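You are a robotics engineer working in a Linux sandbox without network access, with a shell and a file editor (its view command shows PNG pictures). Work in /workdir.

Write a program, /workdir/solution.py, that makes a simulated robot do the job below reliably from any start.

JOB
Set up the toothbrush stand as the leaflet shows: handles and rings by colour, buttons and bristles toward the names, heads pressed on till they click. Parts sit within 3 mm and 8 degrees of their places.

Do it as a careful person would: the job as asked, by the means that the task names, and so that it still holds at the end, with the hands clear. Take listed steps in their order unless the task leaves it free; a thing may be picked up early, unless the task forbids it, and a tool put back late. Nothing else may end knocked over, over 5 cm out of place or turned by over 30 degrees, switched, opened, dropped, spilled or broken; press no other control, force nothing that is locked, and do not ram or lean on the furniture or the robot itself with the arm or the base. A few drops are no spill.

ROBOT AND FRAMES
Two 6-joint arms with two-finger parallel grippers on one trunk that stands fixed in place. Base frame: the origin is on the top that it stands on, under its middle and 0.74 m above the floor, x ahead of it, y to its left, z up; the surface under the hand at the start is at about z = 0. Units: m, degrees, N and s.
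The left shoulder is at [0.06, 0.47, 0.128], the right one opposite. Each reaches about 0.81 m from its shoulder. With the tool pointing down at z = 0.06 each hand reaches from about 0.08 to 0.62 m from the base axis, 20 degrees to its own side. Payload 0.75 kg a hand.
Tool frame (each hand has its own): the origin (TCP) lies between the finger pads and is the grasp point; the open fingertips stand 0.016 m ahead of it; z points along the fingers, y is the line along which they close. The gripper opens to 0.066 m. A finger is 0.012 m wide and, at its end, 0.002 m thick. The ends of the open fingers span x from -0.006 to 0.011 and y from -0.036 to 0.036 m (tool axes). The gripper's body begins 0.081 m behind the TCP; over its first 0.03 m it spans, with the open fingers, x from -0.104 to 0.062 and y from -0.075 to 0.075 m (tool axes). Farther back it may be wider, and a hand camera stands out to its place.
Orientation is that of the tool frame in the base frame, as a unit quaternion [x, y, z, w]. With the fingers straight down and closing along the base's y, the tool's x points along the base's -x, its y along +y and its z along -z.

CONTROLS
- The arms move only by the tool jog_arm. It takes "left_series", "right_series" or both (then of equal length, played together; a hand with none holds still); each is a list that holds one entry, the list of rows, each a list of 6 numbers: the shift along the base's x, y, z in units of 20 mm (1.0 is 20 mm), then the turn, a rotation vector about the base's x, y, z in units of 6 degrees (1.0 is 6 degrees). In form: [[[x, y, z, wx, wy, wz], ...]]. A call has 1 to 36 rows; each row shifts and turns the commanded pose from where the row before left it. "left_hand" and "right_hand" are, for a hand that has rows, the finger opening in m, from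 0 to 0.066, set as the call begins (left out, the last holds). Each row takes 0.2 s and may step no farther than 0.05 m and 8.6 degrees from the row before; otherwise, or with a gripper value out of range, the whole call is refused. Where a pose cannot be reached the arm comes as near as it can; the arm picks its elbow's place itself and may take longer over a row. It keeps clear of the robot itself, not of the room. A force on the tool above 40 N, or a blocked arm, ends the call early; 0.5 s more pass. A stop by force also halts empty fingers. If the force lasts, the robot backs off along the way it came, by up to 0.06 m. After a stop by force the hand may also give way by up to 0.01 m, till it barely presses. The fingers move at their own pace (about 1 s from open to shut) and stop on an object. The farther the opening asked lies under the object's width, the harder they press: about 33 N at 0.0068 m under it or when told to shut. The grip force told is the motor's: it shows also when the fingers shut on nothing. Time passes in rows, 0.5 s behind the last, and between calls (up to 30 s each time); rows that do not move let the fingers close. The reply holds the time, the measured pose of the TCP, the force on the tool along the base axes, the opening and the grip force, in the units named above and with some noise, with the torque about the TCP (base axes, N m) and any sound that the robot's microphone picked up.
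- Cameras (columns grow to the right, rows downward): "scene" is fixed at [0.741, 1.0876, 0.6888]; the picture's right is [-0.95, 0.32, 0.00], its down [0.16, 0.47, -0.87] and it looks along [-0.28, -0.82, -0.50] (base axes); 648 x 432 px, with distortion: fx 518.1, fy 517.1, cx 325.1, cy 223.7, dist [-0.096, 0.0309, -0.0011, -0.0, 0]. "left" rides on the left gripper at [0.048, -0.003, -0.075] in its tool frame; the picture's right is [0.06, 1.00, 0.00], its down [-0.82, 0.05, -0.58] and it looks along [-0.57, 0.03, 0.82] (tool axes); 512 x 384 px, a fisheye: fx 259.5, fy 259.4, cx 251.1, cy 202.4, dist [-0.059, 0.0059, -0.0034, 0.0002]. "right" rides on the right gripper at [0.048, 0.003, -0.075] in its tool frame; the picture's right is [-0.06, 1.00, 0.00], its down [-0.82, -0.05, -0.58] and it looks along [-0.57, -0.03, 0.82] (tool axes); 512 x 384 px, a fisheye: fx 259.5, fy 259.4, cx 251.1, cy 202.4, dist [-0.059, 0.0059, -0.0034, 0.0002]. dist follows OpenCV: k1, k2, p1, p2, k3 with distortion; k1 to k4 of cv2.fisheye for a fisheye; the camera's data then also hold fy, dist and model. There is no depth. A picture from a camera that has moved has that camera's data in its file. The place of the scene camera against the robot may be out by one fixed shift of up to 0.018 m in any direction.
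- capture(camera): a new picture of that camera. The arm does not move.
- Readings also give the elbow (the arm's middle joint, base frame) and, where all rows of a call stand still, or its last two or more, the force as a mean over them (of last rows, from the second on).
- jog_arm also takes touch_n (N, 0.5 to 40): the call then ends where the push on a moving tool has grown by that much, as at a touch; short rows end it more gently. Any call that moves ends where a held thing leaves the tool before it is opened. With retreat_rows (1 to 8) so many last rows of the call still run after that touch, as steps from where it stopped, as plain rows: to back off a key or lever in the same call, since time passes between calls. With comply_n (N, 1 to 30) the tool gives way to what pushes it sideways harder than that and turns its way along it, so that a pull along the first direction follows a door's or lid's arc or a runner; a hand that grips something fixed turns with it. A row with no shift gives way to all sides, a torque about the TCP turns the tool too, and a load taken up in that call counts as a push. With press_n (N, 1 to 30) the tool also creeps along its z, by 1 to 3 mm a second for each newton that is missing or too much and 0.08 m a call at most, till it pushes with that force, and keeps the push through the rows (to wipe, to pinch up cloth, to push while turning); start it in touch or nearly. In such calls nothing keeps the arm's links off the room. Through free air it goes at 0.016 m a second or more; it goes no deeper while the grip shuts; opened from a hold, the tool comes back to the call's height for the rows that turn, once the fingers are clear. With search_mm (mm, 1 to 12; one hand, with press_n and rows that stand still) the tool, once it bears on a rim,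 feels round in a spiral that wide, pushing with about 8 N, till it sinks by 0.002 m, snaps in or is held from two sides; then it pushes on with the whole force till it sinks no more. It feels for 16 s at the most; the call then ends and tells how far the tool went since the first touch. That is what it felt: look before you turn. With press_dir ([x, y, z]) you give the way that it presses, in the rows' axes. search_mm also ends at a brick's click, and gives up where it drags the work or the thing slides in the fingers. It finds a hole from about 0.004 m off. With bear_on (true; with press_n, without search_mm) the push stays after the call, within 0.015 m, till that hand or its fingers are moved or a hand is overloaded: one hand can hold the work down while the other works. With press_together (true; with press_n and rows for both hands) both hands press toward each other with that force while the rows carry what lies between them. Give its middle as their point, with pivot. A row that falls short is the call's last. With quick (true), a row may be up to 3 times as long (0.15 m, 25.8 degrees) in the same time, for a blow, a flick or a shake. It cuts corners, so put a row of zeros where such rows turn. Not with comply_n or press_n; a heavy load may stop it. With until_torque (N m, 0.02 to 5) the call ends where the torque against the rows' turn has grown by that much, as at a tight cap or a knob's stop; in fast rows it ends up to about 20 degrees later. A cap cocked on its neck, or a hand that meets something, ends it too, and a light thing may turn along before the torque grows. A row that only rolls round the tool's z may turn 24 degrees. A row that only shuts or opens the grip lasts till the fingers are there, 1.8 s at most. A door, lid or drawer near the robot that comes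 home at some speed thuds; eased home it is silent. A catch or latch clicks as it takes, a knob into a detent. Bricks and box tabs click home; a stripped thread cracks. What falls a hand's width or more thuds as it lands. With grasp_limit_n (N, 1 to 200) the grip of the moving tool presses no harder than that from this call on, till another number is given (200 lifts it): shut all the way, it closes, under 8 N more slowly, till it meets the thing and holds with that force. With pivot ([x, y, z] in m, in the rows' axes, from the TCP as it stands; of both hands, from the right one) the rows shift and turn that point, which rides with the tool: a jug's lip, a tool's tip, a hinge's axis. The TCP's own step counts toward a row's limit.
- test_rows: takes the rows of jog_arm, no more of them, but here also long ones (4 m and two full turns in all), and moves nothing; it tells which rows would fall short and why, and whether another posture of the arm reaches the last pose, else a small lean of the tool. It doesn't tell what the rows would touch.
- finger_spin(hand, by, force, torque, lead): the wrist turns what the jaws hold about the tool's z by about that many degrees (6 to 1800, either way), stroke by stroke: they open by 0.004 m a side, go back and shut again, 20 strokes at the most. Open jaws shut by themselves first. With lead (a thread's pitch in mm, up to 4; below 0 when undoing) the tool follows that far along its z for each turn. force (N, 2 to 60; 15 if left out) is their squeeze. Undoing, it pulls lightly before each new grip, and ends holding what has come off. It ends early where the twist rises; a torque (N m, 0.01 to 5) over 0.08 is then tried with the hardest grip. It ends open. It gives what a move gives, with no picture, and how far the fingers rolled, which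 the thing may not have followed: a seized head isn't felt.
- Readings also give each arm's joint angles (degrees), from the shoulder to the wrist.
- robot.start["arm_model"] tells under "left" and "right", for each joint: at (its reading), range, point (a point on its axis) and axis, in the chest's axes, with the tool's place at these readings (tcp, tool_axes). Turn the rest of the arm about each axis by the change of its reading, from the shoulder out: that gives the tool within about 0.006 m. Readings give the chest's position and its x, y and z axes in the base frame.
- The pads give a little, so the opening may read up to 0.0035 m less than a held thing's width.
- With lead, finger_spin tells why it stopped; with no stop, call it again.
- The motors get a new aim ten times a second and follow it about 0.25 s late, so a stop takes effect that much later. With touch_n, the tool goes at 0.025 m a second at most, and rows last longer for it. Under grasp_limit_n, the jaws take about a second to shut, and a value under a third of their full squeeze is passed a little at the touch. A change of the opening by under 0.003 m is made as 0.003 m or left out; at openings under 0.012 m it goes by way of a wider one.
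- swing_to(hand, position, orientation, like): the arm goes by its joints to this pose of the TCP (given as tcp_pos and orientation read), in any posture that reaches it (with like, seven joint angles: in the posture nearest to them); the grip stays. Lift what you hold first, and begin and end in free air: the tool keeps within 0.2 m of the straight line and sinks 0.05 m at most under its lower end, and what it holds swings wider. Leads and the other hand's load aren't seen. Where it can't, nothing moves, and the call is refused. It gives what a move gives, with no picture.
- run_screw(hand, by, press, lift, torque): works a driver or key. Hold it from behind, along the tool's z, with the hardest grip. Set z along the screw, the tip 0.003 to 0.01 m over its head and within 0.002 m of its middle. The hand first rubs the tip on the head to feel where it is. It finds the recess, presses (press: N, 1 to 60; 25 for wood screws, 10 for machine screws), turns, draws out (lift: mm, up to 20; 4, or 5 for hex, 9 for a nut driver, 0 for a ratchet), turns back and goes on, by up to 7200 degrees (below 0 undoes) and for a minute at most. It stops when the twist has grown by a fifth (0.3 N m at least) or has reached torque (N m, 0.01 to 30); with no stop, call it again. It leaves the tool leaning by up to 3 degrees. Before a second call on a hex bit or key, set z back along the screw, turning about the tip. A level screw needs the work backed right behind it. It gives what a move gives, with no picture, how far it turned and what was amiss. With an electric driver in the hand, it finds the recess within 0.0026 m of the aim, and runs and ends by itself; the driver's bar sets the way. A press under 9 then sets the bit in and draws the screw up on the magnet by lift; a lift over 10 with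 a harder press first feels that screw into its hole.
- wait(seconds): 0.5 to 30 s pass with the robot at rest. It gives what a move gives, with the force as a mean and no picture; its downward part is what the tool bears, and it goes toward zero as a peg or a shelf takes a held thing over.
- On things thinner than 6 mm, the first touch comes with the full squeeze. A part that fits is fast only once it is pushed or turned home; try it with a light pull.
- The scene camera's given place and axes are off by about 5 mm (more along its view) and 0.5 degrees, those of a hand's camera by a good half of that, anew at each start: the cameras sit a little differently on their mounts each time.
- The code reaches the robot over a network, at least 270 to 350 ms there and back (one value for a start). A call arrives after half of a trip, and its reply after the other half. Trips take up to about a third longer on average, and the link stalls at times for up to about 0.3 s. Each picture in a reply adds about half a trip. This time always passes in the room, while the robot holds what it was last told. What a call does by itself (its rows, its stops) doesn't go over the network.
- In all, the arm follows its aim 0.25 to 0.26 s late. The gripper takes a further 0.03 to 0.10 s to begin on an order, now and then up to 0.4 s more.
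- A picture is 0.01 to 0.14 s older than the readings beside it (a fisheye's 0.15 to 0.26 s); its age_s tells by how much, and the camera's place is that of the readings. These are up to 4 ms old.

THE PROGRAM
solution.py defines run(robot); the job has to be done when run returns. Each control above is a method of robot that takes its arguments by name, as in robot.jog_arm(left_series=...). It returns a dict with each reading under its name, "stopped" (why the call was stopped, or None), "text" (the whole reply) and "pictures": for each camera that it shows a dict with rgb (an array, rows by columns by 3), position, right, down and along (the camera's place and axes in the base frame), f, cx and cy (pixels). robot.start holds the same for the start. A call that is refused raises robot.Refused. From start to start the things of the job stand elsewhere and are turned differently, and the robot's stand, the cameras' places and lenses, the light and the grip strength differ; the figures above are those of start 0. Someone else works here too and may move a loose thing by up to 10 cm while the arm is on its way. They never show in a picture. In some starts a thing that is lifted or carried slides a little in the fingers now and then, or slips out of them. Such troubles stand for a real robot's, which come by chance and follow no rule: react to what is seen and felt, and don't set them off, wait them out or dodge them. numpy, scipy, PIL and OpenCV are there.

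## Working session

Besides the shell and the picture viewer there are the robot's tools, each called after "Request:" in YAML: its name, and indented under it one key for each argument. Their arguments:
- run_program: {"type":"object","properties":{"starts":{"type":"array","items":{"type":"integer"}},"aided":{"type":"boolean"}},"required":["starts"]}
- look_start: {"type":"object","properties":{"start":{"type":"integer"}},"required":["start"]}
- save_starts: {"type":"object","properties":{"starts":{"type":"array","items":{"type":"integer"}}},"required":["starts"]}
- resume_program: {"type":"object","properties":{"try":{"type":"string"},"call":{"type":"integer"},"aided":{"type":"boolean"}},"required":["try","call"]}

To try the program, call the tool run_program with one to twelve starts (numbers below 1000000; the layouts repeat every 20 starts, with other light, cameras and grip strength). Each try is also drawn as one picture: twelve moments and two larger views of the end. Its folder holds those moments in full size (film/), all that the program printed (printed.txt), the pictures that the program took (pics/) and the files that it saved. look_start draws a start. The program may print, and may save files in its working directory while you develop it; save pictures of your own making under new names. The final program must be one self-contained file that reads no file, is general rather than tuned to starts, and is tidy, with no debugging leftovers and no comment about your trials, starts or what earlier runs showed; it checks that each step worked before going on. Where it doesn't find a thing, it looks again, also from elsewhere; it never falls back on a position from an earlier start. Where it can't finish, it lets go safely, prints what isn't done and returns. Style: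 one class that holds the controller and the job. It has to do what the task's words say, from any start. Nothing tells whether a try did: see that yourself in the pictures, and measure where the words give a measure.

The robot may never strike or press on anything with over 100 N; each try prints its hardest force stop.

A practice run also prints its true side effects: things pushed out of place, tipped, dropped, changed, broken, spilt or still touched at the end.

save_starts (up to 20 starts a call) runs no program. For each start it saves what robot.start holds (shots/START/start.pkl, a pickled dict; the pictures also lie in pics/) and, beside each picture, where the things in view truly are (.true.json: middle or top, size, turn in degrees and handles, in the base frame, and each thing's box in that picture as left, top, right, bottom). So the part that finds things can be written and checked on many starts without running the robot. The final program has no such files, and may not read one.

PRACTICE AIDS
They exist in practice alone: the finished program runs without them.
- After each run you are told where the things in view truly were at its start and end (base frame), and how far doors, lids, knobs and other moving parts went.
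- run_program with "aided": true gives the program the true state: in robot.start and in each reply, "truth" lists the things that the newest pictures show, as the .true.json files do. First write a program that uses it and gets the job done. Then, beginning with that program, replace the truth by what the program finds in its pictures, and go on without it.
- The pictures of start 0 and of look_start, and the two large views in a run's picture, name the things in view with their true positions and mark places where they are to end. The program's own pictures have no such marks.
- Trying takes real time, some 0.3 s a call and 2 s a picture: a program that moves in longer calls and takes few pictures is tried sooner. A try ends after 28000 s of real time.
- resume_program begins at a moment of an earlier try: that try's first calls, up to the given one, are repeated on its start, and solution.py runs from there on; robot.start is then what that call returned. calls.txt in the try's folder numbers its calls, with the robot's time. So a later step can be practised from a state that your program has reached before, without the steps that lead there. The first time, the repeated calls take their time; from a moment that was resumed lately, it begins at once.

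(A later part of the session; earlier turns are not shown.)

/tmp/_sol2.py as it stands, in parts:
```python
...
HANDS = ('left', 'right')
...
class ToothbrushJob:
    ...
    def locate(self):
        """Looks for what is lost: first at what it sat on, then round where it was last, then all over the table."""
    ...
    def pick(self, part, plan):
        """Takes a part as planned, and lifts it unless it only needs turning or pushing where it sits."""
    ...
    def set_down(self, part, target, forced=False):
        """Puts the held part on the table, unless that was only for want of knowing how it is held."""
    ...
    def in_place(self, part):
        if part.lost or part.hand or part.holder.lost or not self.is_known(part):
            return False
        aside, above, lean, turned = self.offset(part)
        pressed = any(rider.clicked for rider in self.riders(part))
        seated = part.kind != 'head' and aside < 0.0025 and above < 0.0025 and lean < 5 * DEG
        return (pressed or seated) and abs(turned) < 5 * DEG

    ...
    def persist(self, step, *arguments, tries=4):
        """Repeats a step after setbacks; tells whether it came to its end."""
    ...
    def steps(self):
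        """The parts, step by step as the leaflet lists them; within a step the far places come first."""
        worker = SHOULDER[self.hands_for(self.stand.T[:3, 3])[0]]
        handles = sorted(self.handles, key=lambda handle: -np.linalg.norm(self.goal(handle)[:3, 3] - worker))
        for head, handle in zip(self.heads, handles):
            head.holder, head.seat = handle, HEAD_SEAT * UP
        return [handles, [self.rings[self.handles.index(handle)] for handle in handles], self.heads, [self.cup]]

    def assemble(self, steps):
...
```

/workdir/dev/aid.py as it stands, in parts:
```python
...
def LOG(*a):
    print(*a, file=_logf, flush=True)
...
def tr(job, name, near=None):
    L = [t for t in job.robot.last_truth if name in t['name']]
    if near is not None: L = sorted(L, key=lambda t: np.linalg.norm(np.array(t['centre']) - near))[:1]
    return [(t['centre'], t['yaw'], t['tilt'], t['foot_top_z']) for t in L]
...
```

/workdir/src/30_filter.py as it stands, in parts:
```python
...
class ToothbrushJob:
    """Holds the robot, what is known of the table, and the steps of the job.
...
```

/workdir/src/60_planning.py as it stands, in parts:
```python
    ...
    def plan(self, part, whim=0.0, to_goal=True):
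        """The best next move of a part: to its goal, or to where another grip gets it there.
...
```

```bash
cd /workdir && cat dev/only_cup.py dev/trace.py dev/aid.py; cat src/10_base.py src/20_shapes.py
```

```text
_steps = ToothbrushJob.steps
def _few(job):
    s = _steps(job); job.handles_all = job.handles; return [s[3], s[0][:1], s[1][:1], s[2][:1]]
ToothbrushJob.steps = _few
MAX_SETBACKS = 6


# ---- dev: tracing of the whole job
import functools, traceback, os, copy
def _truth_for(job, thing):
    L = [t for t in job.robot.last_truth if kind_of(t) == thing.kind and (thing.kind not in ('handle', 'ring') or t['name'].startswith(thing.hue))]
    c = carry(job.where(thing), [0, 0, LENGTH.get(thing.kind, 0) / 2])
    return min(L, key=lambda t: np.linalg.norm(np.array(t['centre']) - c), default=None), c
def _err(job, thing):
    t, c = _truth_for(job, thing); T = job.where(thing)
    if not t: return ''
    if thing.kind == 'head': c = carry(T, [0, -.0025, .04])
    if thing.kind in SLABS: c = carry(T, [0, 0, SLABS[thing.kind][2] / 2])
    if thing.kind == 'handle': c = carry(T, [0, 0, .074])
    if thing.kind == 'leaflet': c = c + .133 * UP
    s = 'e%s' % ((c - t['centre']) * 1e3).round().astype(int).tolist()
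    if thing.kind in FACED + ('stand',): s += 'y%.0f' % (wrap(yaw_of(T) - t['yaw'] * DEG) / DEG)
    if t['tilt'] > 1 or tilt_of(T) > 2 * DEG: s += 't%.0f/%d' % (tilt_of(T) / DEG, t['tilt'])
    return s.replace(' ', '')
def _short(job, t): return (t.hue[0] if t.kind in ('handle', 'ring') else '') + t.kind[:4] + (str(job.heads.index(t)) if t.kind == 'head' else '') + '*' * bool(t.hand)
def _arg(job, a):
    if isinstance(a, str): return a
    if isinstance(a, Record) and hasattr(a, 'kind'): return _short(job, a)
    return ''
def _wrap(name, after=None):
    inner = getattr(ToothbrushJob, name)
    def f(job, *a, **k):
        if not after: LOG('%d [%ds] %s' % (len(job.robot.log), time.time() - _T0, name), *[_arg(job, x) for x in a])
        r = inner(job, *a, **k)
        if after: after(job, r, *a, **k)
        return r
    setattr(ToothbrushJob, name, f)
_T0 = time.time(); _N = [0]
for _n in ('survey', 'calibrate', 'bring', 'study', 'pick', 'let_go', 'set_down', 'fit_in', 'feel_in', 'press_home', 'recover', 'put_aside', 'confirm'): _wrap(_n)
def _plan(job, p, part, *a, **k):
    LOG('   plan', _short(job, part), p.hand, 'final' if p.final else 'perch' if p.seated else 'relay %s' % p.target[:2, 3].round(3), 'pitch', round(np.arccos(np.clip(-p.G[2, 2], -1, 1)) / DEG * (-1 if p.G[2, 0] > 0 else 1)), 'w', p.width, 'worth %.2f' % p.worth)
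_wrap('plan', _plan)
_wrap('find', lambda job, r, t, views, *a: LOG('   find', _short(job, t), r, len(views), 'score %.2f' % job._score, t.T[:3, 3].round(3), _err(job, t) if r else ''))
_wrap('search', lambda job, r, *a: setattr(job, '_score', r[1]))
def _facing(job, r, view, t, miss, spread): job._faces.append('%s:%+.0f~%.1f%s' % (_short(job, t), miss / DEG, spread / DEG, '' if r else '!'))
_wrap('take_facing', _facing)
_wrap('face_head', lambda job, r, views, h: LOG('   face_head %.2f' % r, _err(job, h)))
def _snap(job, camera):
    _N[0] += 1; os.makedirs('states', exist_ok=True)
    arms = {h: Record(**{k: v for k, v in vars(a).items() if k != 'view'}) for h, a in job.arms.items()}
    S = {k: v for k, v in vars(job).items() if k not in ('robot', 'views', 'arms', 'reading')}; S['arms'] = arms; S['reading'] = {k: v for k, v in job.reading.items() if k != 'pictures'}
    pic = dict(job.robot.picture); pic['rgb'] = cv2.imencode('.png', np.asarray(pic['rgb']))[1]
    pickle.dump(dict(state=S, cam=camera, picture=pic, truth=job.robot.last_truth, call=len(job.robot.log)), open('states/%03d.pkl' % _N[0], 'wb'))
_wrap('capture', lambda job, v, camera: _snap(job, camera))
_track = ToothbrushJob.track
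def _tracked(job, view, *wanted):
    job._faces = []
    for t in job.things: t.report = (); t.slid = None
    try: _track(job, view, *wanted)
    finally:
        out = []
        for t in job.things:
            if t.verdict != HIDDEN or t in wanted or t.hand:
                main = t in wanted or t.hand or t.kind == 'stand' or t.verdict == GONE
                rep = ','.join('%.2f' % x if i < 3 else '%d' % x for i, x in enumerate(t.report))
                out.append('%s:%s' % (_short(job, t), t.verdict[0].upper()) + ('(%s)%s' % (rep, _err(job, t)) if main else '') + ('q%.2f/%.2f' % t.slid if t.slid else ''))
        LOG('   #%d %s' % (_N[0], view.name[0]), *out, *job._faces)
ToothbrushJob.track = _tracked
def _line(job, r, hand, T, point=PAD, step=0, force=0, touching=False, **k):
    part = job.arms[hand].load
    if touching and part and job.offset(part)[0] < .01:
        o = job.offset(part); LOG('      %d touch F%d aside %s above %.1f lean %.1f yaw %.1f miss %s' % (len(job.robot.log), force, (job.aside(part)[:2] * 1e3).round(1), o[1] * 1e3, o[2] / DEG, o[3] / DEG, (job.miss(hand, T, point) * 1e3).round(1)), job.reading[hand + '_ft_force'], job.reading[hand + '_gripper_width'])
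_wrap('line', _line)
_wrap('fingers', lambda job, r, hand, w, *a: w == 0 and LOG('   shut', job.arms[hand].opening, job.reading[hand + '_finger_force']))
_study = ToothbrushJob.study
def _studied(job, part):
    _study(job, part); LOG('   in_place', _short(job, part), job.in_place(part), (np.array(job.offset(part)) * [1e3, 1e3, 57.3, 57.3]).round(1), part.facing, _err(job, part))
ToothbrushJob.study = _studied
class Abort(BaseException): pass
_SB = []
def _note(job, e):
    LOG('SETBACK', len(job.robot.log), e); _SB.append(str(e)[:40])
    if not isinstance(e, Setback): LOG(traceback.format_exc()); _SB.append('EXC')
    if len(_SB) > MAX_SETBACKS: raise Abort
ToothbrushJob.note = _note
MAX_SETBACKS = 16
def run(robot):
    robot = Tap(robot); job = ToothbrushJob(robot); job._faces = []
    try: job.do_job()
    except Abort: print('aborted')
    except Exception:
        LOG(traceback.format_exc()); print(traceback.format_exc()[-300:])
    LOG('END', len(robot.log), _N[0], '%ds' % (time.time() - _T0)); print(len(robot.log), _N[0], '%ds' % (time.time() - _T0), _SB[:6])
    pickle.dump(robot.log, open('log.pkl', 'wb'))


# ================= development only =================
import pickle, sys, time
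np.set_printoptions(precision=4, suppress=True, linewidth=170)
class Tap:
    def __init__(s, robot):
        s.r = robot; s.start = robot.start; s.Refused = robot.Refused; s.log = []; s.truth = {}; s.note(robot.start); s.tag = ''
        if len(s.start.get('pictures') or {}) < 3:
            s.start = dict(robot.wait(seconds=.5)); s.start['pictures'] = {}; s.start['truth'] = []
            for c in ('scene', 'left', 'right'):
                r = robot.capture(camera=c); s.start['pictures'][c] = r['pictures'][c]
                s.start['truth'] += [t for t in r.get('truth', []) if not any(o['name'] == t['name'] and o['centre'] == t['centre'] for o in s.start['truth'])]
    def note(s, r):
        s.last_truth = r.get('truth', [])
    def __getattr__(s, name):
        def f(**kw):
            r = getattr(s.r, name)(**kw); s.log.append((name, kw, {k: v for k, v in r.items() if k != 'pictures'}, s.tag))
            if 'truth' in r: s.note(r)
            if name == 'capture': s.picture = r['pictures'][kw['camera']]
            if name == 'jog_arm':
                extra = [l for l in r['text'].split('\n') if not l.startswith(('clock', 'left_', 'right_', 'chest', 'left joints allow', 'right joints allow', 'stops so far', 'hardest press'))]
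                if extra: LOG('   TEXT', len(s.log), extra)
            return r
        return f
_logf = open('trace.txt', 'w')
def LOG(*a):
    print(*a, file=_logf, flush=True)
KIND = {'stand': 'stand', 'handle block': 'block', 'peg board': 'board', 'leaflet': 'leaflet', 'brush handle': 'handle', 'marker ring': 'ring', 'brush head': 'head', 'rinse cup': 'cup'}
def kind_of(t):
    return next((v for k, v in KIND.items() if t['name'].endswith(k)), None)
def from_truth(job, truth):
    for t in truth:
        k = kind_of(t)
        if not k: continue
        c = np.array(t['centre']); c[2] = t['foot_top_z'][0]; T = upright(c, t['yaw'] * DEG)
        if k == 'head': T = T @ pose([0, 0.0025, 0])
        job.reset(job.new_thing(k, t['name'].split()[0] if k in ('handle', 'ring') else None), T, [.0005, .0005, .0001, .001, .001, .006])
    kinds = [t.kind for t in job.things]
    if 'block' not in kinds:
        H = [t for t in job.things if t.kind == 'handle']; P = np.array([t.T[:3, 3] for t in H]); d = np.linalg.svd(P - P.mean(0))[2][0]
        job.reset(job.new_thing('block'), upright(P.mean(0) * [1, 1, 0], np.arctan2(d[1], d[0]) + np.pi / 2), [.002] * 6)
    if 'board' not in kinds:
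        H = [t for t in job.things if t.kind == 'head']; P = np.array([t.T[:3, 3] for t in H])
        job.reset(job.new_thing('board'), upright(P.mean(0) * [1, 1, 0], yaw_of(H[0].T)) @ pose([-0.028, 0, 0]), [.002] * 6)
def tr(job, name, near=None):
    L = [t for t in job.robot.last_truth if name in t['name']]
    if near is not None: L = sorted(L, key=lambda t: np.linalg.norm(np.array(t['centre']) - near))[:1]
    return [(t['centre'], t['yaw'], t['tilt'], t['foot_top_z']) for t in L]
MM = np.array([1e3, 1e3, 1e3, 57.3, 57.3, 57.3])
"""Sets up the family toothbrush stand: handles, rings, heads and cup, in the leaflet's order."""
from itertools import product
from types import SimpleNamespace as Record

import cv2
import numpy as np
from scipy import ndimage
from scipy.optimize import linear_sum_assignment
from scipy.spatial import ConvexHull
from scipy.spatial.transform import Rotation

DEG = np.pi / 180
UP = np.array([0.0, 0.0, 1.0])
HANDS = ('left', 'right')
OTHER = {'left': 'right', 'right': 'left'}
OPEN = 0.066


class Setback(Exception):
    """A step did not work out and may be tried anew."""


# ---------------------------------------------------------------- poses

def unit(v):
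    return v / np.maximum(np.linalg.norm(v, axis=-1, keepdims=True), 1e-12)


def turn(w):
    """Rotation matrix of a rotation vector."""
    return cv2.Rodrigues(np.asarray(w, float))[0]


def turn_of(R):
    """Rotation vector of a rotation matrix."""
    return Rotation.from_matrix(R).as_rotvec()


def about(axis, angle):
    """Rotation matrices about a coordinate axis, for one angle or many."""
    angle = np.asarray(angle, float)
    i, j = (axis + 1) % 3, (axis + 2) % 3
    R = np.zeros(angle.shape + (3, 3))
    R[..., axis, axis] = 1
    R[..., i, i] = R[..., j, j] = np.cos(angle)
    R[..., j, i] = np.sin(angle)
    R[..., i, j] = -R[..., j, i]
    return R


def pose(p=(0, 0, 0), R=np.eye(3)):
    """Homogeneous matrices of places and rotations."""
    p, R = np.asarray(p, float), np.asarray(R, float)
    T = np.zeros(np.broadcast_shapes(p.shape[:-1], R.shape[:-2]) + (4, 4))
    T[..., :3, :3], T[..., :3, 3], T[..., 3, 3] = R, p, 1
    return T


def inverse(T):
    R = np.swapaxes(T[..., :3, :3], -1, -2)
    return pose(-(R @ T[..., :3, 3:])[..., 0], R)


def carry(T, points):
    return np.asarray(points, float) @ np.swapaxes(T[..., :3, :3], -1, -2) + (
        T[..., None, :3, 3] if T.ndim > 2 else T[:3, 3])


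def shifted(T, d):
    T = T.copy()
    T[..., :3, 3] += d
    return T


def nudged(T, d):
    """The pose shifted by d[:3] and turned about its own origin by d[3:]."""
    return pose(T[:3, 3] + d[:3], turn(d[3:]) @ T[:3, :3])


def gap(A, B):
    """The nudge that takes pose A to pose B."""
    return np.r_[B[:3, 3] - A[:3, 3], turn_of(B[:3, :3] @ A[:3, :3].T)]


def upright(p, yaw=0.0):
    return pose(p, about(2, yaw))


def yaw_of(T):
    return np.arctan2(T[1, 0] - T[0, 1], T[0, 0] + T[1, 1])


def tilt_of(T):
    return np.arccos(np.clip(T[2, 2], -1, 1))


def wrap(a):
    return (a + np.pi) % (2 * np.pi) - np.pi


def hand_axes(heading, pitch):
    """Tool axes with the fingers down, leant by pitch toward heading; the camera looks that way."""
    return about(2, heading) @ about(1, np.pi - np.asarray(pitch))


# ---------------------------------------------------------------- the arms

SHOULDER = {'left': np.array([0.06, 0.47, 0.128]), 'right': np.array([0.06, -0.47, 0.128])}
JOINT_SIGNS = {'left': np.array([-1, 1, 1, -1, 1, -1]), 'right': np.ones(6)}
JOINT_RANGE = np.array([[-175, -104, 2, -175, -105, -175], [175, 70, 178, 175, 126, 175]]) * DEG
UPPER_ARM = np.array([0.05955, 0.0, 0.3])
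FOREARM = 0.3
WRIST = 0.1998


def chain(hand, q):
    """Tool pose, elbow, wrist and the six joint axes at joint angles q (one set or many)."""
    q = np.asarray(q, float)
    waist = about(2, q[..., 0])
    elbow = SHOULDER[hand] + waist @ about(1, q[..., 1]) @ UPPER_ARM
    forearm = waist @ about(1, q[..., 1] + q[..., 2])
    wrist = elbow + FOREARM * forearm[..., 2]
    rolled = forearm @ about(2, q[..., 3])
    R = rolled @ about(1, q[..., 4]) @ about(2, q[..., 5])
    axes = np.stack([waist[..., 2], waist[..., 1], waist[..., 1],
                     forearm[..., 2], rolled[..., 1], R[..., 2]], -2)
    return pose(wrist + WRIST * R[..., 2], R), elbow, wrist, axes


def forward(hand, q):
    return chain(hand, q)[0]


def jacobian(hand, q):
    T, elbow, wrist, axes = chain(hand, q)
    pivots = np.array([SHOULDER[hand], SHOULDER[hand], elbow, wrist, wrist, wrist])
    return np.vstack([np.cross(axes, T[:3, 3] - pivots).T, axes.T])


def backward(hand, T, bend=1):
    """Joint angles for tool poses, with the wrist bent to the given side; NaN beyond reach."""
    w = T[..., :3, 3] - WRIST * T[..., :3, 2] - SHOULDER[hand]
    upper, offset = np.linalg.norm(UPPER_ARM), np.arctan2(UPPER_ARM[0], UPPER_ARM[2])
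    d = np.linalg.norm(w, axis=-1)
    d = np.where((d < upper + FOREARM) & (d > 0.02), d, np.nan)
    waist = np.arctan2(w[..., 1], w[..., 0])
    shoulder = (np.arctan2(np.hypot(w[..., 0], w[..., 1]), w[..., 2]) - offset
                - np.arccos((upper ** 2 + d * d - FOREARM ** 2) / (2 * upper * d)))
    elbow = offset + np.pi - np.arccos((upper ** 2 + FOREARM ** 2 - d * d) / (2 * upper * FOREARM))
    M = np.swapaxes(about(2, waist) @ about(1, shoulder + elbow), -1, -2) @ T[..., :3, :3]
    return np.stack([waist, shoulder, elbow,
                     np.arctan2(bend * M[..., 1, 2], bend * M[..., 0, 2]),
                     bend * np.arccos(np.clip(M[..., 2, 2], -1, 1)),
                     np.arctan2(bend * M[..., 2, 1], -bend * M[..., 2, 0])], -1)


def joints_near(hand, T, q, firmness=1e-4):
    """Joint angles that reach pose T from the posture q; damped where the arm is singular."""
    weight = np.array([1, 1, 1, 0.15, 0.15, 0.15])
    for _ in range(5):
        J = jacobian(hand, q) * weight[:, None]
        miss = gap(forward(hand, q), T) * weight
        q = q + np.linalg.solve(J.T @ J + firmness ** 2 * np.eye(6), J.T @ miss)
    return q


def weight_torque(hand, q):
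    """The torque of the arm's own weight about each joint."""
    T, elbow, wrist, axes = chain(hand, q)
    base = SHOULDER[hand]
    masses = np.array([0.79, 0.32, 0.41, 0.115, 0.9])
    centres = np.array([base + 0.65 * (elbow - base), elbow + 0.35 * (wrist - elbow),
                        elbow + 0.85 * (wrist - elbow), wrist + 0.045 * T[:3, 2],
                        wrist + T[:3, :3] @ [-0.012, 0, 0.085]])
    borne = np.triu(np.ones((6, 5)), -1) * masses
< truncated lines 322-342 >
...1 + s * (k[0] + s * (k[1] + s * k[4])))[..., None] + np.stack(
            [2 * k[2] * x * y + k[3] * (s + 2 * x * x), k[2] * (s + 2 * y * y) + 2 * k[3] * x * y], -1)
    return m * view.focal + view.centre


def project(view, points):
    return pixels(view, carry(inverse(view.T), points))


def rays(view, uv):
    """Directions, in base axes, in which these pixels look."""
    goal = (np.asarray(uv, float) - view.centre) / view.focal
    m = goal.copy()
    for _ in range(8):
        t = np.maximum(np.linalg.norm(m, axis=-1, keepdims=True), 1e-9)
        X = np.concatenate([m * np.sin(t) / t, np.cos(t)] if view.fisheye else [m, np.ones_like(t)], -1)
        m += goal - (pixels(view, X) - view.centre) / view.focal
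    return unit(X) @ view.T[:3, :3].T


def on_level(view, uv, z):
    """Where the rays of these pixels meet the level z."""
    d, eye = rays(view, uv), view.T[:3, 3]
    return eye + d * ((z - eye[2]) / np.minimum(d[..., 2], -1e-3))[..., None]


def sample(image, uv):
    """Bilinear samples of an image at pixels of any array shape; zero outside."""
    flat = np.asarray(uv, np.float32).reshape(-1, 2)
    grid = np.zeros((-(-max(len(flat), 1) // 512) * 512, 2), np.float32)
    grid[:len(flat)] = flat
    found = cv2.remap(image, grid.reshape(-1, 512, 2), None, cv2.INTER_LINEAR)
    return found.reshape((len(grid),) + image.shape[2:])[:len(flat)].reshape(np.shape(uv)[:-1] + image.shape[2:])


# ---------------------------------------------------------------- the parts
# A part's frame has its origin in the middle of its foot and z along its axis.
# Buttons, bristles and the names on the stand face its -y.

COLOURS = ('teal', 'blue', 'pink', 'yellow')
HOLE_X = np.array([-0.125, -0.070, -0.015, 0.040, 0.112])
HOLE_RADIUS = np.array([0.0144, 0.0144, 0.0144, 0.0144, 0.0244])
HOLE_FLOOR = 0.010
SLABS = {'stand': np.array([0.32, 0.08, 0.03]), 'block': np.array([0.056, 0.25, 0.024]),
         'board': np.array([0.11, 0.25, 0.012])}
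SHOULDER_Z = 0.118
SHAFT_TOP = 0.148
BUTTON_Z = 0.081
RING_HEIGHT = 0.008
HEAD_SEAT = 0.1285
HEAD_CATCH = 0.0075

# Profiles (radius, height) of the round parts, walked with the material on the left.
PROFILES = {kind: np.array(profile) / 1000 for kind, profile in {
    'handle': [[0, 0], [14, 0], [14, 97.7], [9.55, 117.8], [4.75, 117.8], [4.75, 125.8], [1.9, 125.8], [1.9, 146.8],
               [1.1, 148], [0, 148]],
    'ring': [[5.9, 0], [9, 0], [9, 8], [5.9, 8], [5.9, 0]],
    'head': [[0, 0], [6.55, 0], [6.55, 6.3], [3.25, 41], [2.83, 56], [0, 56]],
    'cup': [[0, 0], [24, 0], [24, 28], [27, 73.4], [25.7, 75], [24, 73.8], [21.5, 4], [0, 4]]}.items()}
# The plate and the bristles of a head, as boxes with rounded edges: middle, half size, rounding.
BRUSH = [(np.array([0, 0, 68]) / 1000, np.array([5.45, 2.7, 12]) / 1000, 0.0016),
         (np.array([0, -6.5, 68]) / 1000, np.array([4.7, 5, 10.35]) / 1000, 0.0005)]

# Edges of a finger that stand out in the hand camera; y counts outward from half the opening.
FINGER_EDGES = np.array([[[7.0, 0, 15.5], [-0.3, 0, 15.5]], [[-2.3, 0.2, 13.5], [-25.1, 6.6, -48.6]],
                         [[9.0, 3.6, 11.9], [16.4, 19.9, -25.5]]]) / 1000
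FINGER_HULLS = [np.array(hull) / 1000 for hull in (
    [[8.3, 0, 15.5], [-1.6, 0, 15.5], [8.3, 2, 15.5], [-30, 7.5, -60], [19, 26, -39], [19, 6, -42], [-20, 35, -60]],
    [[19, 6, -42], [29, 7, -50], [29, 24, -50], [19, 30, -40], [29, 7, -60], [29, 40, -66], [-22, 8, -64],
     [-22, 8, -80], [29, 7, -80], [29, 45, -80]])]
PAD = np.array([0.0033, 0.0, 0.0155])


def stroke(a, b, step):
    """Points about a step apart along a straight edge, with its direction."""
    a, b = np.asarray(a, float), np.asarray(b, float)
    n = int(np.clip(np.linalg.norm(b - a) / step, 2, 40))
    return a + (b - a) * ((np.arange(n) + 0.5) / n)[:, None], np.tile(unit(b - a), (n, 1))


def hoop(radius, z, step):
    """Points about a step apart round a circle on the z axis, with their radial directions."""
    n = int(np.clip(2 * np.pi * radius / step, 10, 48))
    a = (np.arange(n) + 0.5) * 2 * np.pi / n
    radial = np.c_[np.cos(a), np.sin(a), 0 * a]
    return radius * radial + z * UP, radial


def gather(pieces):
    """Joins (points, directions, outward directions, kind of edge) into one outline."""
    if not pieces:
        return np.zeros((0, 3)), np.zeros((0, 3)), np.zeros((0, 3)), np.zeros(0)
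    return tuple(np.concatenate([np.broadcast_to(p[i], p[0].shape if i < 3 else len(p[0])) for p in pieces])
                 for i in range(4))


def inside_profile(profile, points):
    """Whether points lie within the round part with this profile."""
    r, z = np.hypot(points[..., 0], points[..., 1]), points[..., 2]
    inside = np.zeros(r.shape, bool)
    for (r0, z0), (r1, z1) in zip(profile[:-1], profile[1:]):
        if z0 != z1:
            inside ^= ((z0 > z) != (z1 > z)) & (r < r0 + (z - z0) * (r1 - r0) / (z1 - z0))
    return inside


def round_outline(profile, eye, step, creases=()):
    """The outline of a round part seen from eye: kind 1 for its silhouette, 0 for a crease."""
    edge = np.diff(profile, axis=0)
    normals = unit(np.c_[edge[:, 1], -edge[:, 0]])
    distance, bearing = max(np.hypot(eye[0], eye[1]), 1e-6), np.arctan2(eye[1], eye[0])
    pieces = []
    for i, (nr, nz) in enumerate(normals):
        (r0, z0), (r1, z1) = profile[i], profile[i + 1]
        grazing = (nr * r0 - nz * (eye[2] - z0)) / (nr * distance) if nr > 0.5 else 2
        for side in (-1, 1) if abs(grazing) < 0.97 else ():
            radial = about(2, bearing + side * np.arccos(grazing))[:, 0]
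            pieces.append(stroke(r0 * radial + z0 * UP, r1 * radial + z1 * UP, step) + (nr * radial + nz * UP, 1))
        if r0 == 0:
            continue
        points, radial = hoop(r0, z0, step)
        faces = [n[0] * radial + n[1] * UP for n in (normals[i - 1], normals[i])]
        seen = [(face * unit(eye - points)).sum(1) > 0 for face in faces]
        convex = edge[i - 1, 0] * edge[i, 1] - edge[i - 1, 1] * edge[i, 0] > 0
        for kind, keep in ((1, (seen[0] != seen[1]) & convex), (0, seen[0] & seen[1] & (i in creases))):
            pieces.append((points[keep], np.cross(UP, radial[keep]), (faces[0] + faces[1])[keep], kind))
    return pieces


def box_outline(middle, half, rounding, eye, step):
    """The silhouette of a box with rounded edges."""
    core, pieces = half - rounding, []
    for i, j, k in ((0, 1, 2), (1, 2, 0), (2, 0, 1)):
        for sj, sk in ((-1, -1), (-1, 1), (1, -1), (1, 1)):
            along, out_j, out_k = np.eye(3)[[i, j, k]] * [[1], [sj], [sk]]
            centre = middle + core * (out_j + out_k)
            if ((eye - centre) @ out_j > 0) != ((eye - centre) @ out_k > 0):
                outward = unit(np.cross(along, eye - centre))
                outward *= np.sign(outward @ (out_j + out_k))
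                centre = centre + rounding * outward
                pieces.append(stroke(centre - core * along, centre + core * along, step) + (outward, 1))
    return pieces


def inside_part(kind, points):
    inside = inside_profile(PROFILES[kind], points)
    for middle, half, rounding in BRUSH if kind == 'head' else ():
        inside |= np.linalg.norm(np.maximum(np.abs(points - middle) - half + rounding, 0), axis=-1) < rounding
    return inside


def slab_outline(kind, eye, step):
    """The edges of a slab's top that show against the table, and the rims of the stand's holes."""
    size = SLABS[kind]
    corners = np.array([[-1, -1], [1, -1], [1, 1], [-1, 1]]) * size[:2] / 2
    pieces = []
    for a, b in zip(corners, np.roll(corners, -1, 0)):
        outward = np.r_[unit(a + b), 0]
        facing = outward @ (eye - np.r_[a, 0]) > 0
        z = 0 if facing and kind != 'stand' else size[2]
        pieces.append(stroke(np.r_[a, z], np.r_[b, z], step) + (outward, 0 if facing and kind == 'stand' else 1))
    for x, radius in zip(HOLE_X, HOLE_RADIUS) if kind == 'stand' else ():
        points, radial = hoop(radius, size[2], step)
        pieces.append((points + [x, 0, 0], np.cross(UP, radial), -radial, 2))
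    return gather(pieces)


def finger_outline(opening):
    pieces = []
    for side in (-1, 1):
        for (a, b), step, outward in zip(FINGER_EDGES, (0.001, 0.0025, 0.002), (UP, (-1, -1, 0), (1, 1, 0))):
            ends = (np.array([a, b]) + [0, opening / 2, 0]) * [1, side, 1]
            pieces.append(stroke(ends[0], ends[1], step) + (np.array(outward) * [1, side, 1], 3))
    return gather(pieces)


def outline(kind, eye, step):
    if kind in SLABS:
        return slab_outline(kind, eye, step)
    pieces = round_outline(PROFILES[kind], eye, step, {'handle': (4,), 'ring': (3,), 'cup': (3, 5)}.get(kind, ()))
    for box in BRUSH if kind == 'head' else ():
        pieces += box_outline(*box, eye, step)
    points, along, outward, kinds = gather(pieces)
    sight = unit(eye - points)[:, None] * np.r_[-np.geomspace(0.0008, 0.03, 10), np.geomspace(0.0008, 0.12, 30)][:, None]
    blocked = inside_part(kind, (points + 0.0002 * unit(outward))[:, None] + sight)
    clear = ~blocked[:, 10:].any(1) & ~(blocked[:, :10].any(1) & (kind == 'head'))
    return points[clear], along[clear], outward[clear], kinds[clear]


def find_edges(image, uv, normals, reach, polarity):
    """How far along each normal the best edge lies, and how strong it is."""
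    t = np.arange(-reach - 1.5, reach + 1.51, 0.5)
    across = normals[:, None, None] * t[:, None, None]
    beside = normals[:, None, None, ::-1] * [-1, 1] * np.array([-1, 0, 1])[:, None]
    slope = 2 * ndimage.gaussian_filter1d(sample(image, uv[:, None, None] + across + beside).mean(2),
                                          1.3, axis=1, order=1, mode='nearest')
    strength = np.linalg.norm(slope, axis=2) * (slope.sum(2) * polarity[:, None] >= 0)
    peak = np.zeros(strength.shape, bool)
    peak[:, 2:-2] = (strength[:, 2:-2] >= strength[:, 1:-3]) & (strength[:, 2:-2] > strength[:, 3:-1])
    i = np.argmax(np.sqrt(strength) * peak * np.exp(-0.5 * (t / reach) ** 2), 1).clip(1, len(t) - 2)
    k = np.arange(len(uv))
    a, b, c = strength[k, i - 1], strength[k, i], strength[k, i + 1]
    return t[i] + np.clip(0.25 * (a - c) / np.minimum(a - 2 * b + c, -1e-6), -0.5, 0.5), b * peak[k, i]


def lever(arm):
    """How a nudge about one point shows at another, arm away."""
    M = np.eye(6)
    M[:3, 3:] = np.cross(arm, np.eye(3))
    return M


# ---------------------------------------------------------------- bulk, for keeping clear

FINGER_BALLS = np.array([[0.4, 2, 13.5, 2], [6.2, 2, 13.5, 2], [-1, 3.5, 7, 3], [6.8, 3.5, 7, 3],
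                         [-3, 6, -2, 4.5], [7, 6, -2, 4.5], [-5.5, 9.5, -14, 6.5], [7, 9.5, -14, 6.5],
                         [-9, 13.5, -28, 9], [8, 13.5, -28, 9], [-12, 18, -44, 12], [11, 18, -44, 12],
                         [-14, 22, -62, 16], [14, 22, -60, 16], [-10, 6, -14, 4], [11, 6, -14, 4],
                         [-15, 8, -28, 5], [13, 8, -28, 5], [-20, 10, -44, 6], [15, 10, -41, 6],
                         [23, 13, -54, 9], [23, 13, -69, 9], [22, 29, -57, 11]]) / 1000
BODY_BALLS = np.array([[x, y, -97, 20] for x in (-10, 10) for y in (-57, -30, 0, 30, 57)] + [
    [46, 0, -88, 20], [-82, 0, -106, 29], [-46, 0, -120, 22], [0, 0, -135, 36], [0, 0, -168, 35],
    [0, 0, -200, 36]]) / 1000
LINK_RADIUS = 0.035
BASE_BALLS = np.array([[0, 0, -90, 75], [0, 0, -40, 62], [0, 0, 0, 55], [-130, 0, -100, 65]]) / 1000
PART_BALLS = {'handle': [[0, 0, z, 14] for z in range(14, 115, 16)] + [[0, 0, 128, 6], [0, 0, 138, 3], [0, 0, 147, 3]],
              'ring': [[4.5 * np.cos(a), 4.5 * np.sin(a), 4, 5] for a in np.arange(6) * np.pi / 3],
              'head': [[0, 0, 6, 6.5], [0, 0, 17, 6], [0, 0, 28, 5], [0, 0, 38, 4], [0, 0, 47, 4],
                       [0, -3, 61, 9], [0, -3, 72, 9]],
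              'cup': [[x, y, z, 14] for z in (14, 38, 62) for x, y in ((13, 0), (-13, 0), (0, 13), (0, -13),
                                                                      (9, 9), (-9, 9), (9, -9), (-9, -9))]}
PART_BALLS = {kind: np.array(balls) / 1000 for kind, balls in PART_BALLS.items()}
PEG_BALLS = np.array([[0.028, y, z, 0.003] for y in (-0.09, -0.03, 0.03, 0.09) for z in (0.018, 0.025)])
LEAFLET = np.array([[-0.21, -0.0965, 0], [0.21, -0.0965, 0], [0.21, 0.045, 0.265], [-0.21, 0.045, 0.265]])
LEAFLET_NORMAL = unit(np.cross(LEAFLET[1] - LEAFLET[0], LEAFLET[3] - LEAFLET[0]))
LEAFLET_BULK = np.vstack([LEAFLET, LEAFLET[:2] * [1, -1, 1]])
POST_BALLS = np.array([[0, 0, 0.02, 0.047], [0, 0, 0.06, 0.042]] + [
    [-0.13 * t, 0, 0.07 + 0.53 * t, 0.026] for t in np.linspace(0.05, 1, 20)] + [[-0.1, 0, 0.8, 0.15]])


def tool_balls(opening):
    """The balls of a gripper; with several openings, its fingers are at all of them."""
    finger = np.vstack([FINGER_BALLS + [0, one / 2, 0, 0] for one in np.atleast_1d(opening)])
    return np.vstack([finger, finger * [1, -1, 1, 1], BODY_BALLS])


def arm_balls(hand, q):
    """Centres of the balls along the upper arm, and of those along the forearm."""
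    q = np.asarray(q, float)
    _, elbow, wrist, _ = chain(hand, q)
    axes = (about(2, q[..., 0]) @ about(1, q[..., 1]))[..., None, :, :]
    upper = np.array([[t, side] for t in np.linspace(1 / 3, 1, 5) for side in (-0.033, 0.033)])
    fore = np.array([[0, -0.03], [0, 0.03], [1, -0.02], [1, 0.02], [2, 0], [3, 0], [4, 0], [5, 0]]) / [6, 1]
    return (SHOULDER[hand] + upper[:, :1] * UPPER_ARM[2] * axes[..., 2] + upper[:, 1:] * axes[..., 1],
            elbow[..., None, :] + fore[:, :1] * (wrist - elbow)[..., None, :] + fore[:, 1:] * axes[..., 1])


def base_distance(points):
    """How far points, given from the foot of an arm, are from its turntable, its column and the box behind them."""
    x, y, z = np.moveaxis(points, -1, 0)
    radius, box = np.hypot(x, y), np.hypot(np.maximum(np.abs(x + 0.098) - 0.098, 0), np.maximum(np.abs(y) - 0.052, 0))
    solids = (radius - 0.101, z - 0.074), (radius - 0.037, z - 0.146), (box, z - 0.081)
    return np.min([np.hypot(np.maximum(aside, 0), np.maximum(above, 0)) for aside, above in solids], 0)


def box_distance(points, T, half):
    d = np.abs(carry(inverse(T), points)) - half
    return np.linalg.norm(np.maximum(d, 0), axis=-1) + np.minimum(d.max(-1), 0)


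def box_corners(half):
    return np.array([[x, y, z] for x in (-1, 1) for y in (-1, 1) for z in (0, 1)]) * half


def solid_distance(points, corners):
    """A close lower bound of the distance from the convex hull of these corners."""
    bevels = [v for v in np.ndindex(3, 3, 2) if v != (1, 1, 0)]
    normals = np.vstack([ConvexHull(corners).equations[:, :3], unit(np.array(bevels) - [1.0, 1, 0])])
    return (points @ normals.T - (corners @ normals.T).max(0)).max(-1)


def ball_distance(points, balls):
    flat = points.reshape(-1, 3)
    square = (flat * flat).sum(1)[:, None] - 2 * flat @ balls[:, :3].T + (balls[:, :3] ** 2).sum(1)
    return (np.sqrt(np.maximum(square, 0)) - balls[:, 3]).min(1).reshape(points.shape[:-1])
```

```bash
cd /workdir && cat > dev/only_cups.py <<'EOF'
def _only(self):
    self.persist(self.survey)
    for hand in HANDS: self.persist(self.calibrate, hand)
    self.steps()
    part = self.cup
    def out():
        self.locate()
        if not part.hand:
            self.pick(part, self.plan(part, 0, to_goal=False))
        self.set_down(part, self.plan(part, 0, to_goal=False).target, forced=True)
    for k in range(3):
        part.tries = 0
        self.assemble([[part]])
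        LOG('RESULT', self.in_place(part), tr(self, 'cup'))
        print(self.in_place(part), [t[3][0] for t in tr(self, 'cup')], end='; ')
        if k < 2: self.persist(out, tries=2)
ToothbrushJob.do_job = _only
EOF
dev/build.sh dev/aid.py dev/trace.py dev/only_cups.py && cat src/27_grips.py src/60_planning.py
```

```text
2663 solution.py


# ---------------------------------------------------------------- ways to hold the parts

# For each grip: its height on the part, the width there, the step of its headings round the part,
# its pitches against the part's axis, and what speaks against it.
GRIPS = {'handle': [(0.088, 0.028, 15, range(-90, 91, 15), 0)],
         'ring': [(0.004, 0.018, 15, range(-90, 91, 10), 0)],
         'head': [(0.066, 0.011, 180, range(-60, 81, 10), 0),
                  (0.028, 0.009, 15, (-90, -75, -60, -45, 45, 60, 75, 90), 1.1)],
         'cup': [(0.05, 0.051, 15, range(-60, 76, 15), 0)]}
# The opening with which a part is held, and the least one with which the fingers can pass it.
OPENINGS = {'handle': (0.027, 0.039), 'ring': (0.016, 0.028), 'head': (0.009, 0.021), 'cup': (0.051, OPEN)}
# How far a part can slide along its axis and still be held.
SLIP = {'handle': 0.028, 'ring': 0.006, 'head': 0.010, 'cup': 0.020}
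SQUEEZE = {'handle': 200, 'ring': 200, 'head': 200, 'cup': 22}
BEST_PITCH = {'handle': 15 * DEG, 'ring': 5 * DEG, 'head': 10 * DEG, 'cup': 15 * DEG}
# How far over its seat a part first has to fit, how far aside it may be there, and how hard it may be pressed.
ENTRY = {'handle': 0.020, 'ring': 0.008, 'head': SHAFT_TOP - HEAD_SEAT, 'cup': 0.0235}
PLAY = {'handle': 0.0006, 'ring': 0.0012, 'head': 0.0018, 'cup': 0.0011}
PRESS = {'handle': 8, 'ring': 0, 'head': 36, 'cup': 12}
# How high over its seat a part may stop and still be so far in that pressing cannot tip it.
WELL_IN = {'handle': 0.009, 'ring': 0.004, 'head': 0.0155, 'cup': 0.008}
CUP_SLANT = 6 * DEG
HOVER = 0.045
FACED = ('handle', 'head')
SPINS = upright(np.zeros(3), np.arange(0, 360, 15) * DEG)
RING_FLIPPED = pose(RING_HEIGHT * UP, about(0, np.pi))


def lowest(kind, T):
    """The height of a round part's lowest point."""
    radius, z = PROFILES[kind].T
    return T[2, 3] + (z * T[2, 2] - radius * np.sin(tilt_of(T))).min()


def grasps(kind, T):
    """Tool poses in the frame of a part that rests at T, with their widths and what speaks against them."""
    rows, lying = [], tilt_of(T) > 15 * DEG
    for height, width, step, pitches, against in GRIPS[kind]:
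        headings = np.arctan2(T[2, 1], T[2, 0]) + np.array([0, np.pi]) if lying else np.arange(90, 450, step) * DEG
        rows += [(height, width, heading, pitch * DEG, against) for heading in headings for pitch in pitches
                 if not (lying and step == 180)]
    height, width, heading, pitch, against = np.array(rows).T
    R = hand_axes(heading, pitch)
    depth = 0.004 + 0.005 * np.abs(np.sin(pitch)) * (kind != 'ring')
    tools = T @ pose(height[:, None] * UP - R @ PAD + depth[:, None] * R[..., 2], R)
    tips = carry(tools, PAD + np.array([[-0.005, 0, 0], [0.005, 0, 0]]))[..., 2].min(1)
    tools = shifted(tools, np.maximum(lowest(kind, T) + 0.001 - tips, 0)[:, None] * UP)
    return inverse(T) @ tools, width, against + 0.3 * np.abs(pitch - BEST_PITCH[kind]) + 0.25 * (pitch < 0) * (kind != 'ring')


def by_stem(kind, G):
    """Whether grasps G hold a head by its round stem, where it can rock between the pads."""
    return (kind == 'head') & (G[..., 2, :] @ np.r_[PAD, 1] < 0.05)


def leaning(kind, G):
    """How a part leans as it is put on the table with grasps G: a ring falls flat from there by itself."""
    fingers = G[:, :3, 2]
    lean = np.clip(np.arccos(-fingers[:, 2:].clip(-1, 1)) - 45 * DEG, 0, 45 * DEG) * (kind == 'ring')
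    R = Rotation.from_rotvec(lean * unit(np.cross(UP, fingers))).as_matrix()
    return pose((0.009 * np.sin(lean) + 0.004 * np.cos(lean)) * UP - 0.004 * R[..., 2], R)

    # ------------------------------------------------------------ choosing the hand, the grip and the way

    def goal(self, part):
        """The pose in which a part sits in its place; buttons and bristles face as the stand does."""
        T = part.holder.T @ pose(part.seat)
        return T @ upright((0, 0, 0), yaw_of(self.stand.T) - yaw_of(T))

    def offset(self, part):
        """Where a part is against its goal: aside, above, its lean and its turn."""
        T = inverse(self.goal(part)) @ self.where(part)
        return np.hypot(T[0, 3], T[1, 3]), T[2, 3], tilt_of(T), yaw_of(T) * (part.kind in FACED)

    def engaged(self, part, slack=0.004):
        """Whether a part is in its hole or on its shaft."""
        aside, above, lean, _ = self.offset(part)
        return part.clicked or (aside < slack and above < ENTRY[part.kind] - 0.004 and lean < 12 * DEG)

    def room_at(self, hand, part, q, opening):
        skip = [part] + (self.riders(part.holder) if part.holder.kind == 'handle' else [])
        return self.clearance(hand, q, opening, skip=skip, grasping=True)

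    def merit(self, hand, part, tools, lenience=0.0, most=np.inf):
        """How well a hand can work on a part at these tool poses: up to 1.5, and -9 where it cannot.

        In each row of poses only so many of those within reach are weighed.
        """
        flat = tools.reshape(-1, 4, 4)
        q, above = backward(hand, flat), backward(hand, shifted(flat, HOVER * UP))
        lenience = max(lenience, 3 * DEG * (part.hand == hand or self.setbacks > 2))
        ease = np.minimum(self.ease(hand, q), self.ease(hand, above)) + lenience
        merit = np.full(len(flat), -9.0)
        reached = np.atleast_1d(((ease > 0) & (np.abs(q - above).max(1) < 35 * DEG)).reshape(tools.shape[:-2]))
        reached = np.flatnonzero(reached & (reached.cumsum(-1) <= most))
        for chosen in np.array_split(reached, len(reached) // 400 + 1) if len(reached) else ():
            room = self.room_at(hand, part, np.vstack([q[chosen], above[chosen]]), OPENINGS[part.kind]).reshape(2, -1).min(0)
            good = (np.clip(room / 0.015, 0, 1) + np.clip(ease[chosen] / (24 * DEG), 0.05, 0.5)) * np.clip(room / 0.005, 0.2, 1)
            merit[chosen] = np.where(room > (-0.001 if lenience else 0.001), good, -9)
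        return merit.reshape(tools.shape[:-2])

    def goal_merit(self, hand, part, G):
        """For each grasp: the merit of bringing the part to its goal with it, and that goal."""
        goals = self.goal(part) @ SPINS[:1 if part.kind in FACED else None]
        merit = self.merit(hand, part, goals[:, None] @ G)
        return merit.max(0), goals[merit.argmax(0)]

    def spots(self, part, hand, n=400):
        """Free places on the table where a hand may put a part down for a new grip, and how cramped each is."""
        points = self.table_points(0.01, 0.06) * [1, 1, 0.5]
        reach = [np.linalg.norm(points - SHOULDER[one], axis=1) for one in HANDS]
        points = points[(reach[HANDS.index(hand)] < 0.74) & (np.min(reach, 0) > 0.2)]
        room = self.distances(hand, points, [part], 0) - PROFILES[part.kind][:, 0].max() - 0.015
        cramped = np.clip(1 - room / 0.06, 0, 1) + 0.5 * ~self.on_table(points, 0.12) + 1.5 * (points[:, 0] < 0.15)
        liking = (room > 0) * np.exp(-cramped - np.linalg.norm(points - self.goal(part)[:3, 3], axis=1) / 0.15)
        chosen = self.random.choice(len(points), n, p=liking / liking.sum())
        return upright(points[chosen] * [1, 1, 0], self.random.uniform(-np.pi, np.pi, n)), cramped[chosen]

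    def onward_merit(self, part, spots):
        """For each spot: the merit of the best way to bring the part from there to its goal."""
        G, _, against = grasps(part.kind, np.eye(4))
        best = np.full(len(spots), -9.0)
        for hand in HANDS:
            there = self.goal_merit(hand, part, G)[0]
            chosen = np.argsort(against - there + self.random.uniform(0, 0.5, len(G)))[:np.clip((there > 0).sum(), 1, 200)]
            merit = np.minimum(self.merit(hand, part, spots[:, None] @ G[chosen], most=12), there[chosen])
            best = np.maximum(best, (merit - against[chosen]).max(1))
        return best

    def starts(self, part):
        """The ways in which a part may be held, hand by hand."""
        if part.hand:
            return [Record(hand=part.hand, T=part.T, G=inverse(part.T)[None], width=[None], against=np.zeros(1), merit=np.ones(1))]
        found = []
        for T in [part.T] + [part.T @ RING_FLIPPED] * int(part.kind == 'ring' and tilt_of(part.T) > 70 * DEG):
            G, width, against = grasps(part.kind, T)
            for hand in HANDS:
                merit = self.merit(hand, part, T @ G)
                ok = (merit > 0) & (not self.arms[hand].load)
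                if ok.any():
                    found.append(Record(hand=hand, T=T, G=G[ok], width=width[ok], against=against[ok], merit=merit[ok]))
        return found

    @staticmethod
    def new_plan(start, i, worth, target, seated, final):
        return Record(worth=worth, hand=start.hand, T=start.T, G=start.G[i], width=start.width[i], target=target,
                      seated=seated, final=final)

    def direct_plan(self, part, start, whim=0.0):
        merit, goals = self.goal_merit(start.hand, part, start.G)
        worth = np.sort([merit, start.merit], 0).T @ [0.8, 0.2] - start.against + whim * self.random.random(len(merit))
        return self.new_plan(start, worth.argmax(), worth.max(), goals[worth.argmax()], True, True)

    def relay_plan(self, part, start, whim, to_goal):
        """The best way to leave a part for a new grip: on the table, or loosely in its seat and turned any way."""
        order = np.argsort(start.against - start.merit + self.random.uniform(0, 0.1 + whim, len(start.G)))
        chosen = order[np.sort(np.unique(start.G[order, 2].round(3), axis=0, return_index=True)[1])]
        G, (spots, cramped) = start.G[chosen], self.spots(part, start.hand)
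        seats = self.goal(part) @ SPINS[:None if to_goal and part.kind in FACED else 0]
        spots, cramped = np.vstack([spots, seats]), np.r_[cramped, np.full(len(seats), 0.5)]
        seated = np.arange(len(spots)) >= len(spots) - len(seats)
        targets = spots[:, None] @ leaning(part.kind, G)
        worth = np.minimum(self.merit(start.hand, part, targets @ G, most=8), start.merit[chosen]) - start.against[chosen]
        # A head that is held low on its stem stands poorly by itself.
        cramped = cramped[:, None] + 1.5 * np.outer(~seated, by_stem(part.kind, G))
        picked = np.arange(len(spots)), (worth - 0.4 * cramped).argmax(1)
        kept = np.argsort(-np.minimum(worth[picked], 0.3) - 0.3 * seated + self.random.uniform(0, 0.3, len(spots)))[:150]
        total = np.minimum(worth[picked][kept], np.maximum(self.onward_merit(part, spots[kept]), -2)) - 0.4 * cramped[picked][kept]
        i = kept[total.argmax()]
        return self.new_plan(start, chosen[picked[1][i]], total.max() - 0.3, targets[picked][i], seated[i], False)

    def plan(self, part, whim=0.0, to_goal=True):
        """The best next move of a part: to its goal, or to where another grip gets it there.

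        whim adds chance to the choice, so that what has failed is not simply done again.
        """
        starts = self.starts(part)
        plans = [self.direct_plan(part, start, whim) for start in starts if to_goal and self.is_known(part)]
        for start in [] if part.clicked else starts * 3:
            if any(plan.worth > (0 if part.hand else 0.3) for plan in plans if plan.final or start is starts[0]):
                break
            plans.append(self.relay_plan(part, start, whim, to_goal and self.is_seen(part)))
        best = max(plans, key=lambda plan: plan.worth, default=None)
        if not best or best.worth < -4:
            raise Setback(f'no way to handle the {part.name}')
        return best

    def pair_heads(self, handles):
        """Gives each loose head that one of these handles to which it is brought most easily."""
        loose = [head for head in self.heads if head.base is not head.holder]
        free = [head.holder for head in loose]
        worth = np.zeros((len(loose), len(free)))
        for row, head in zip(worth, loose):
            starts = [] if head.lost else self.starts(head)
            by_relay = max([(start.merit - start.against).max() for start in starts], default=0) - 1
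            for k, head.holder in enumerate(free):
                row[k] = max([self.direct_plan(head, start).worth for start in starts] + [by_relay])
        for i, k in zip(*linear_sum_assignment(worth, maximize=True)):
            loose[i].holder = free[k]
        self.heads.sort(key=lambda head: handles.index(head.holder))
```

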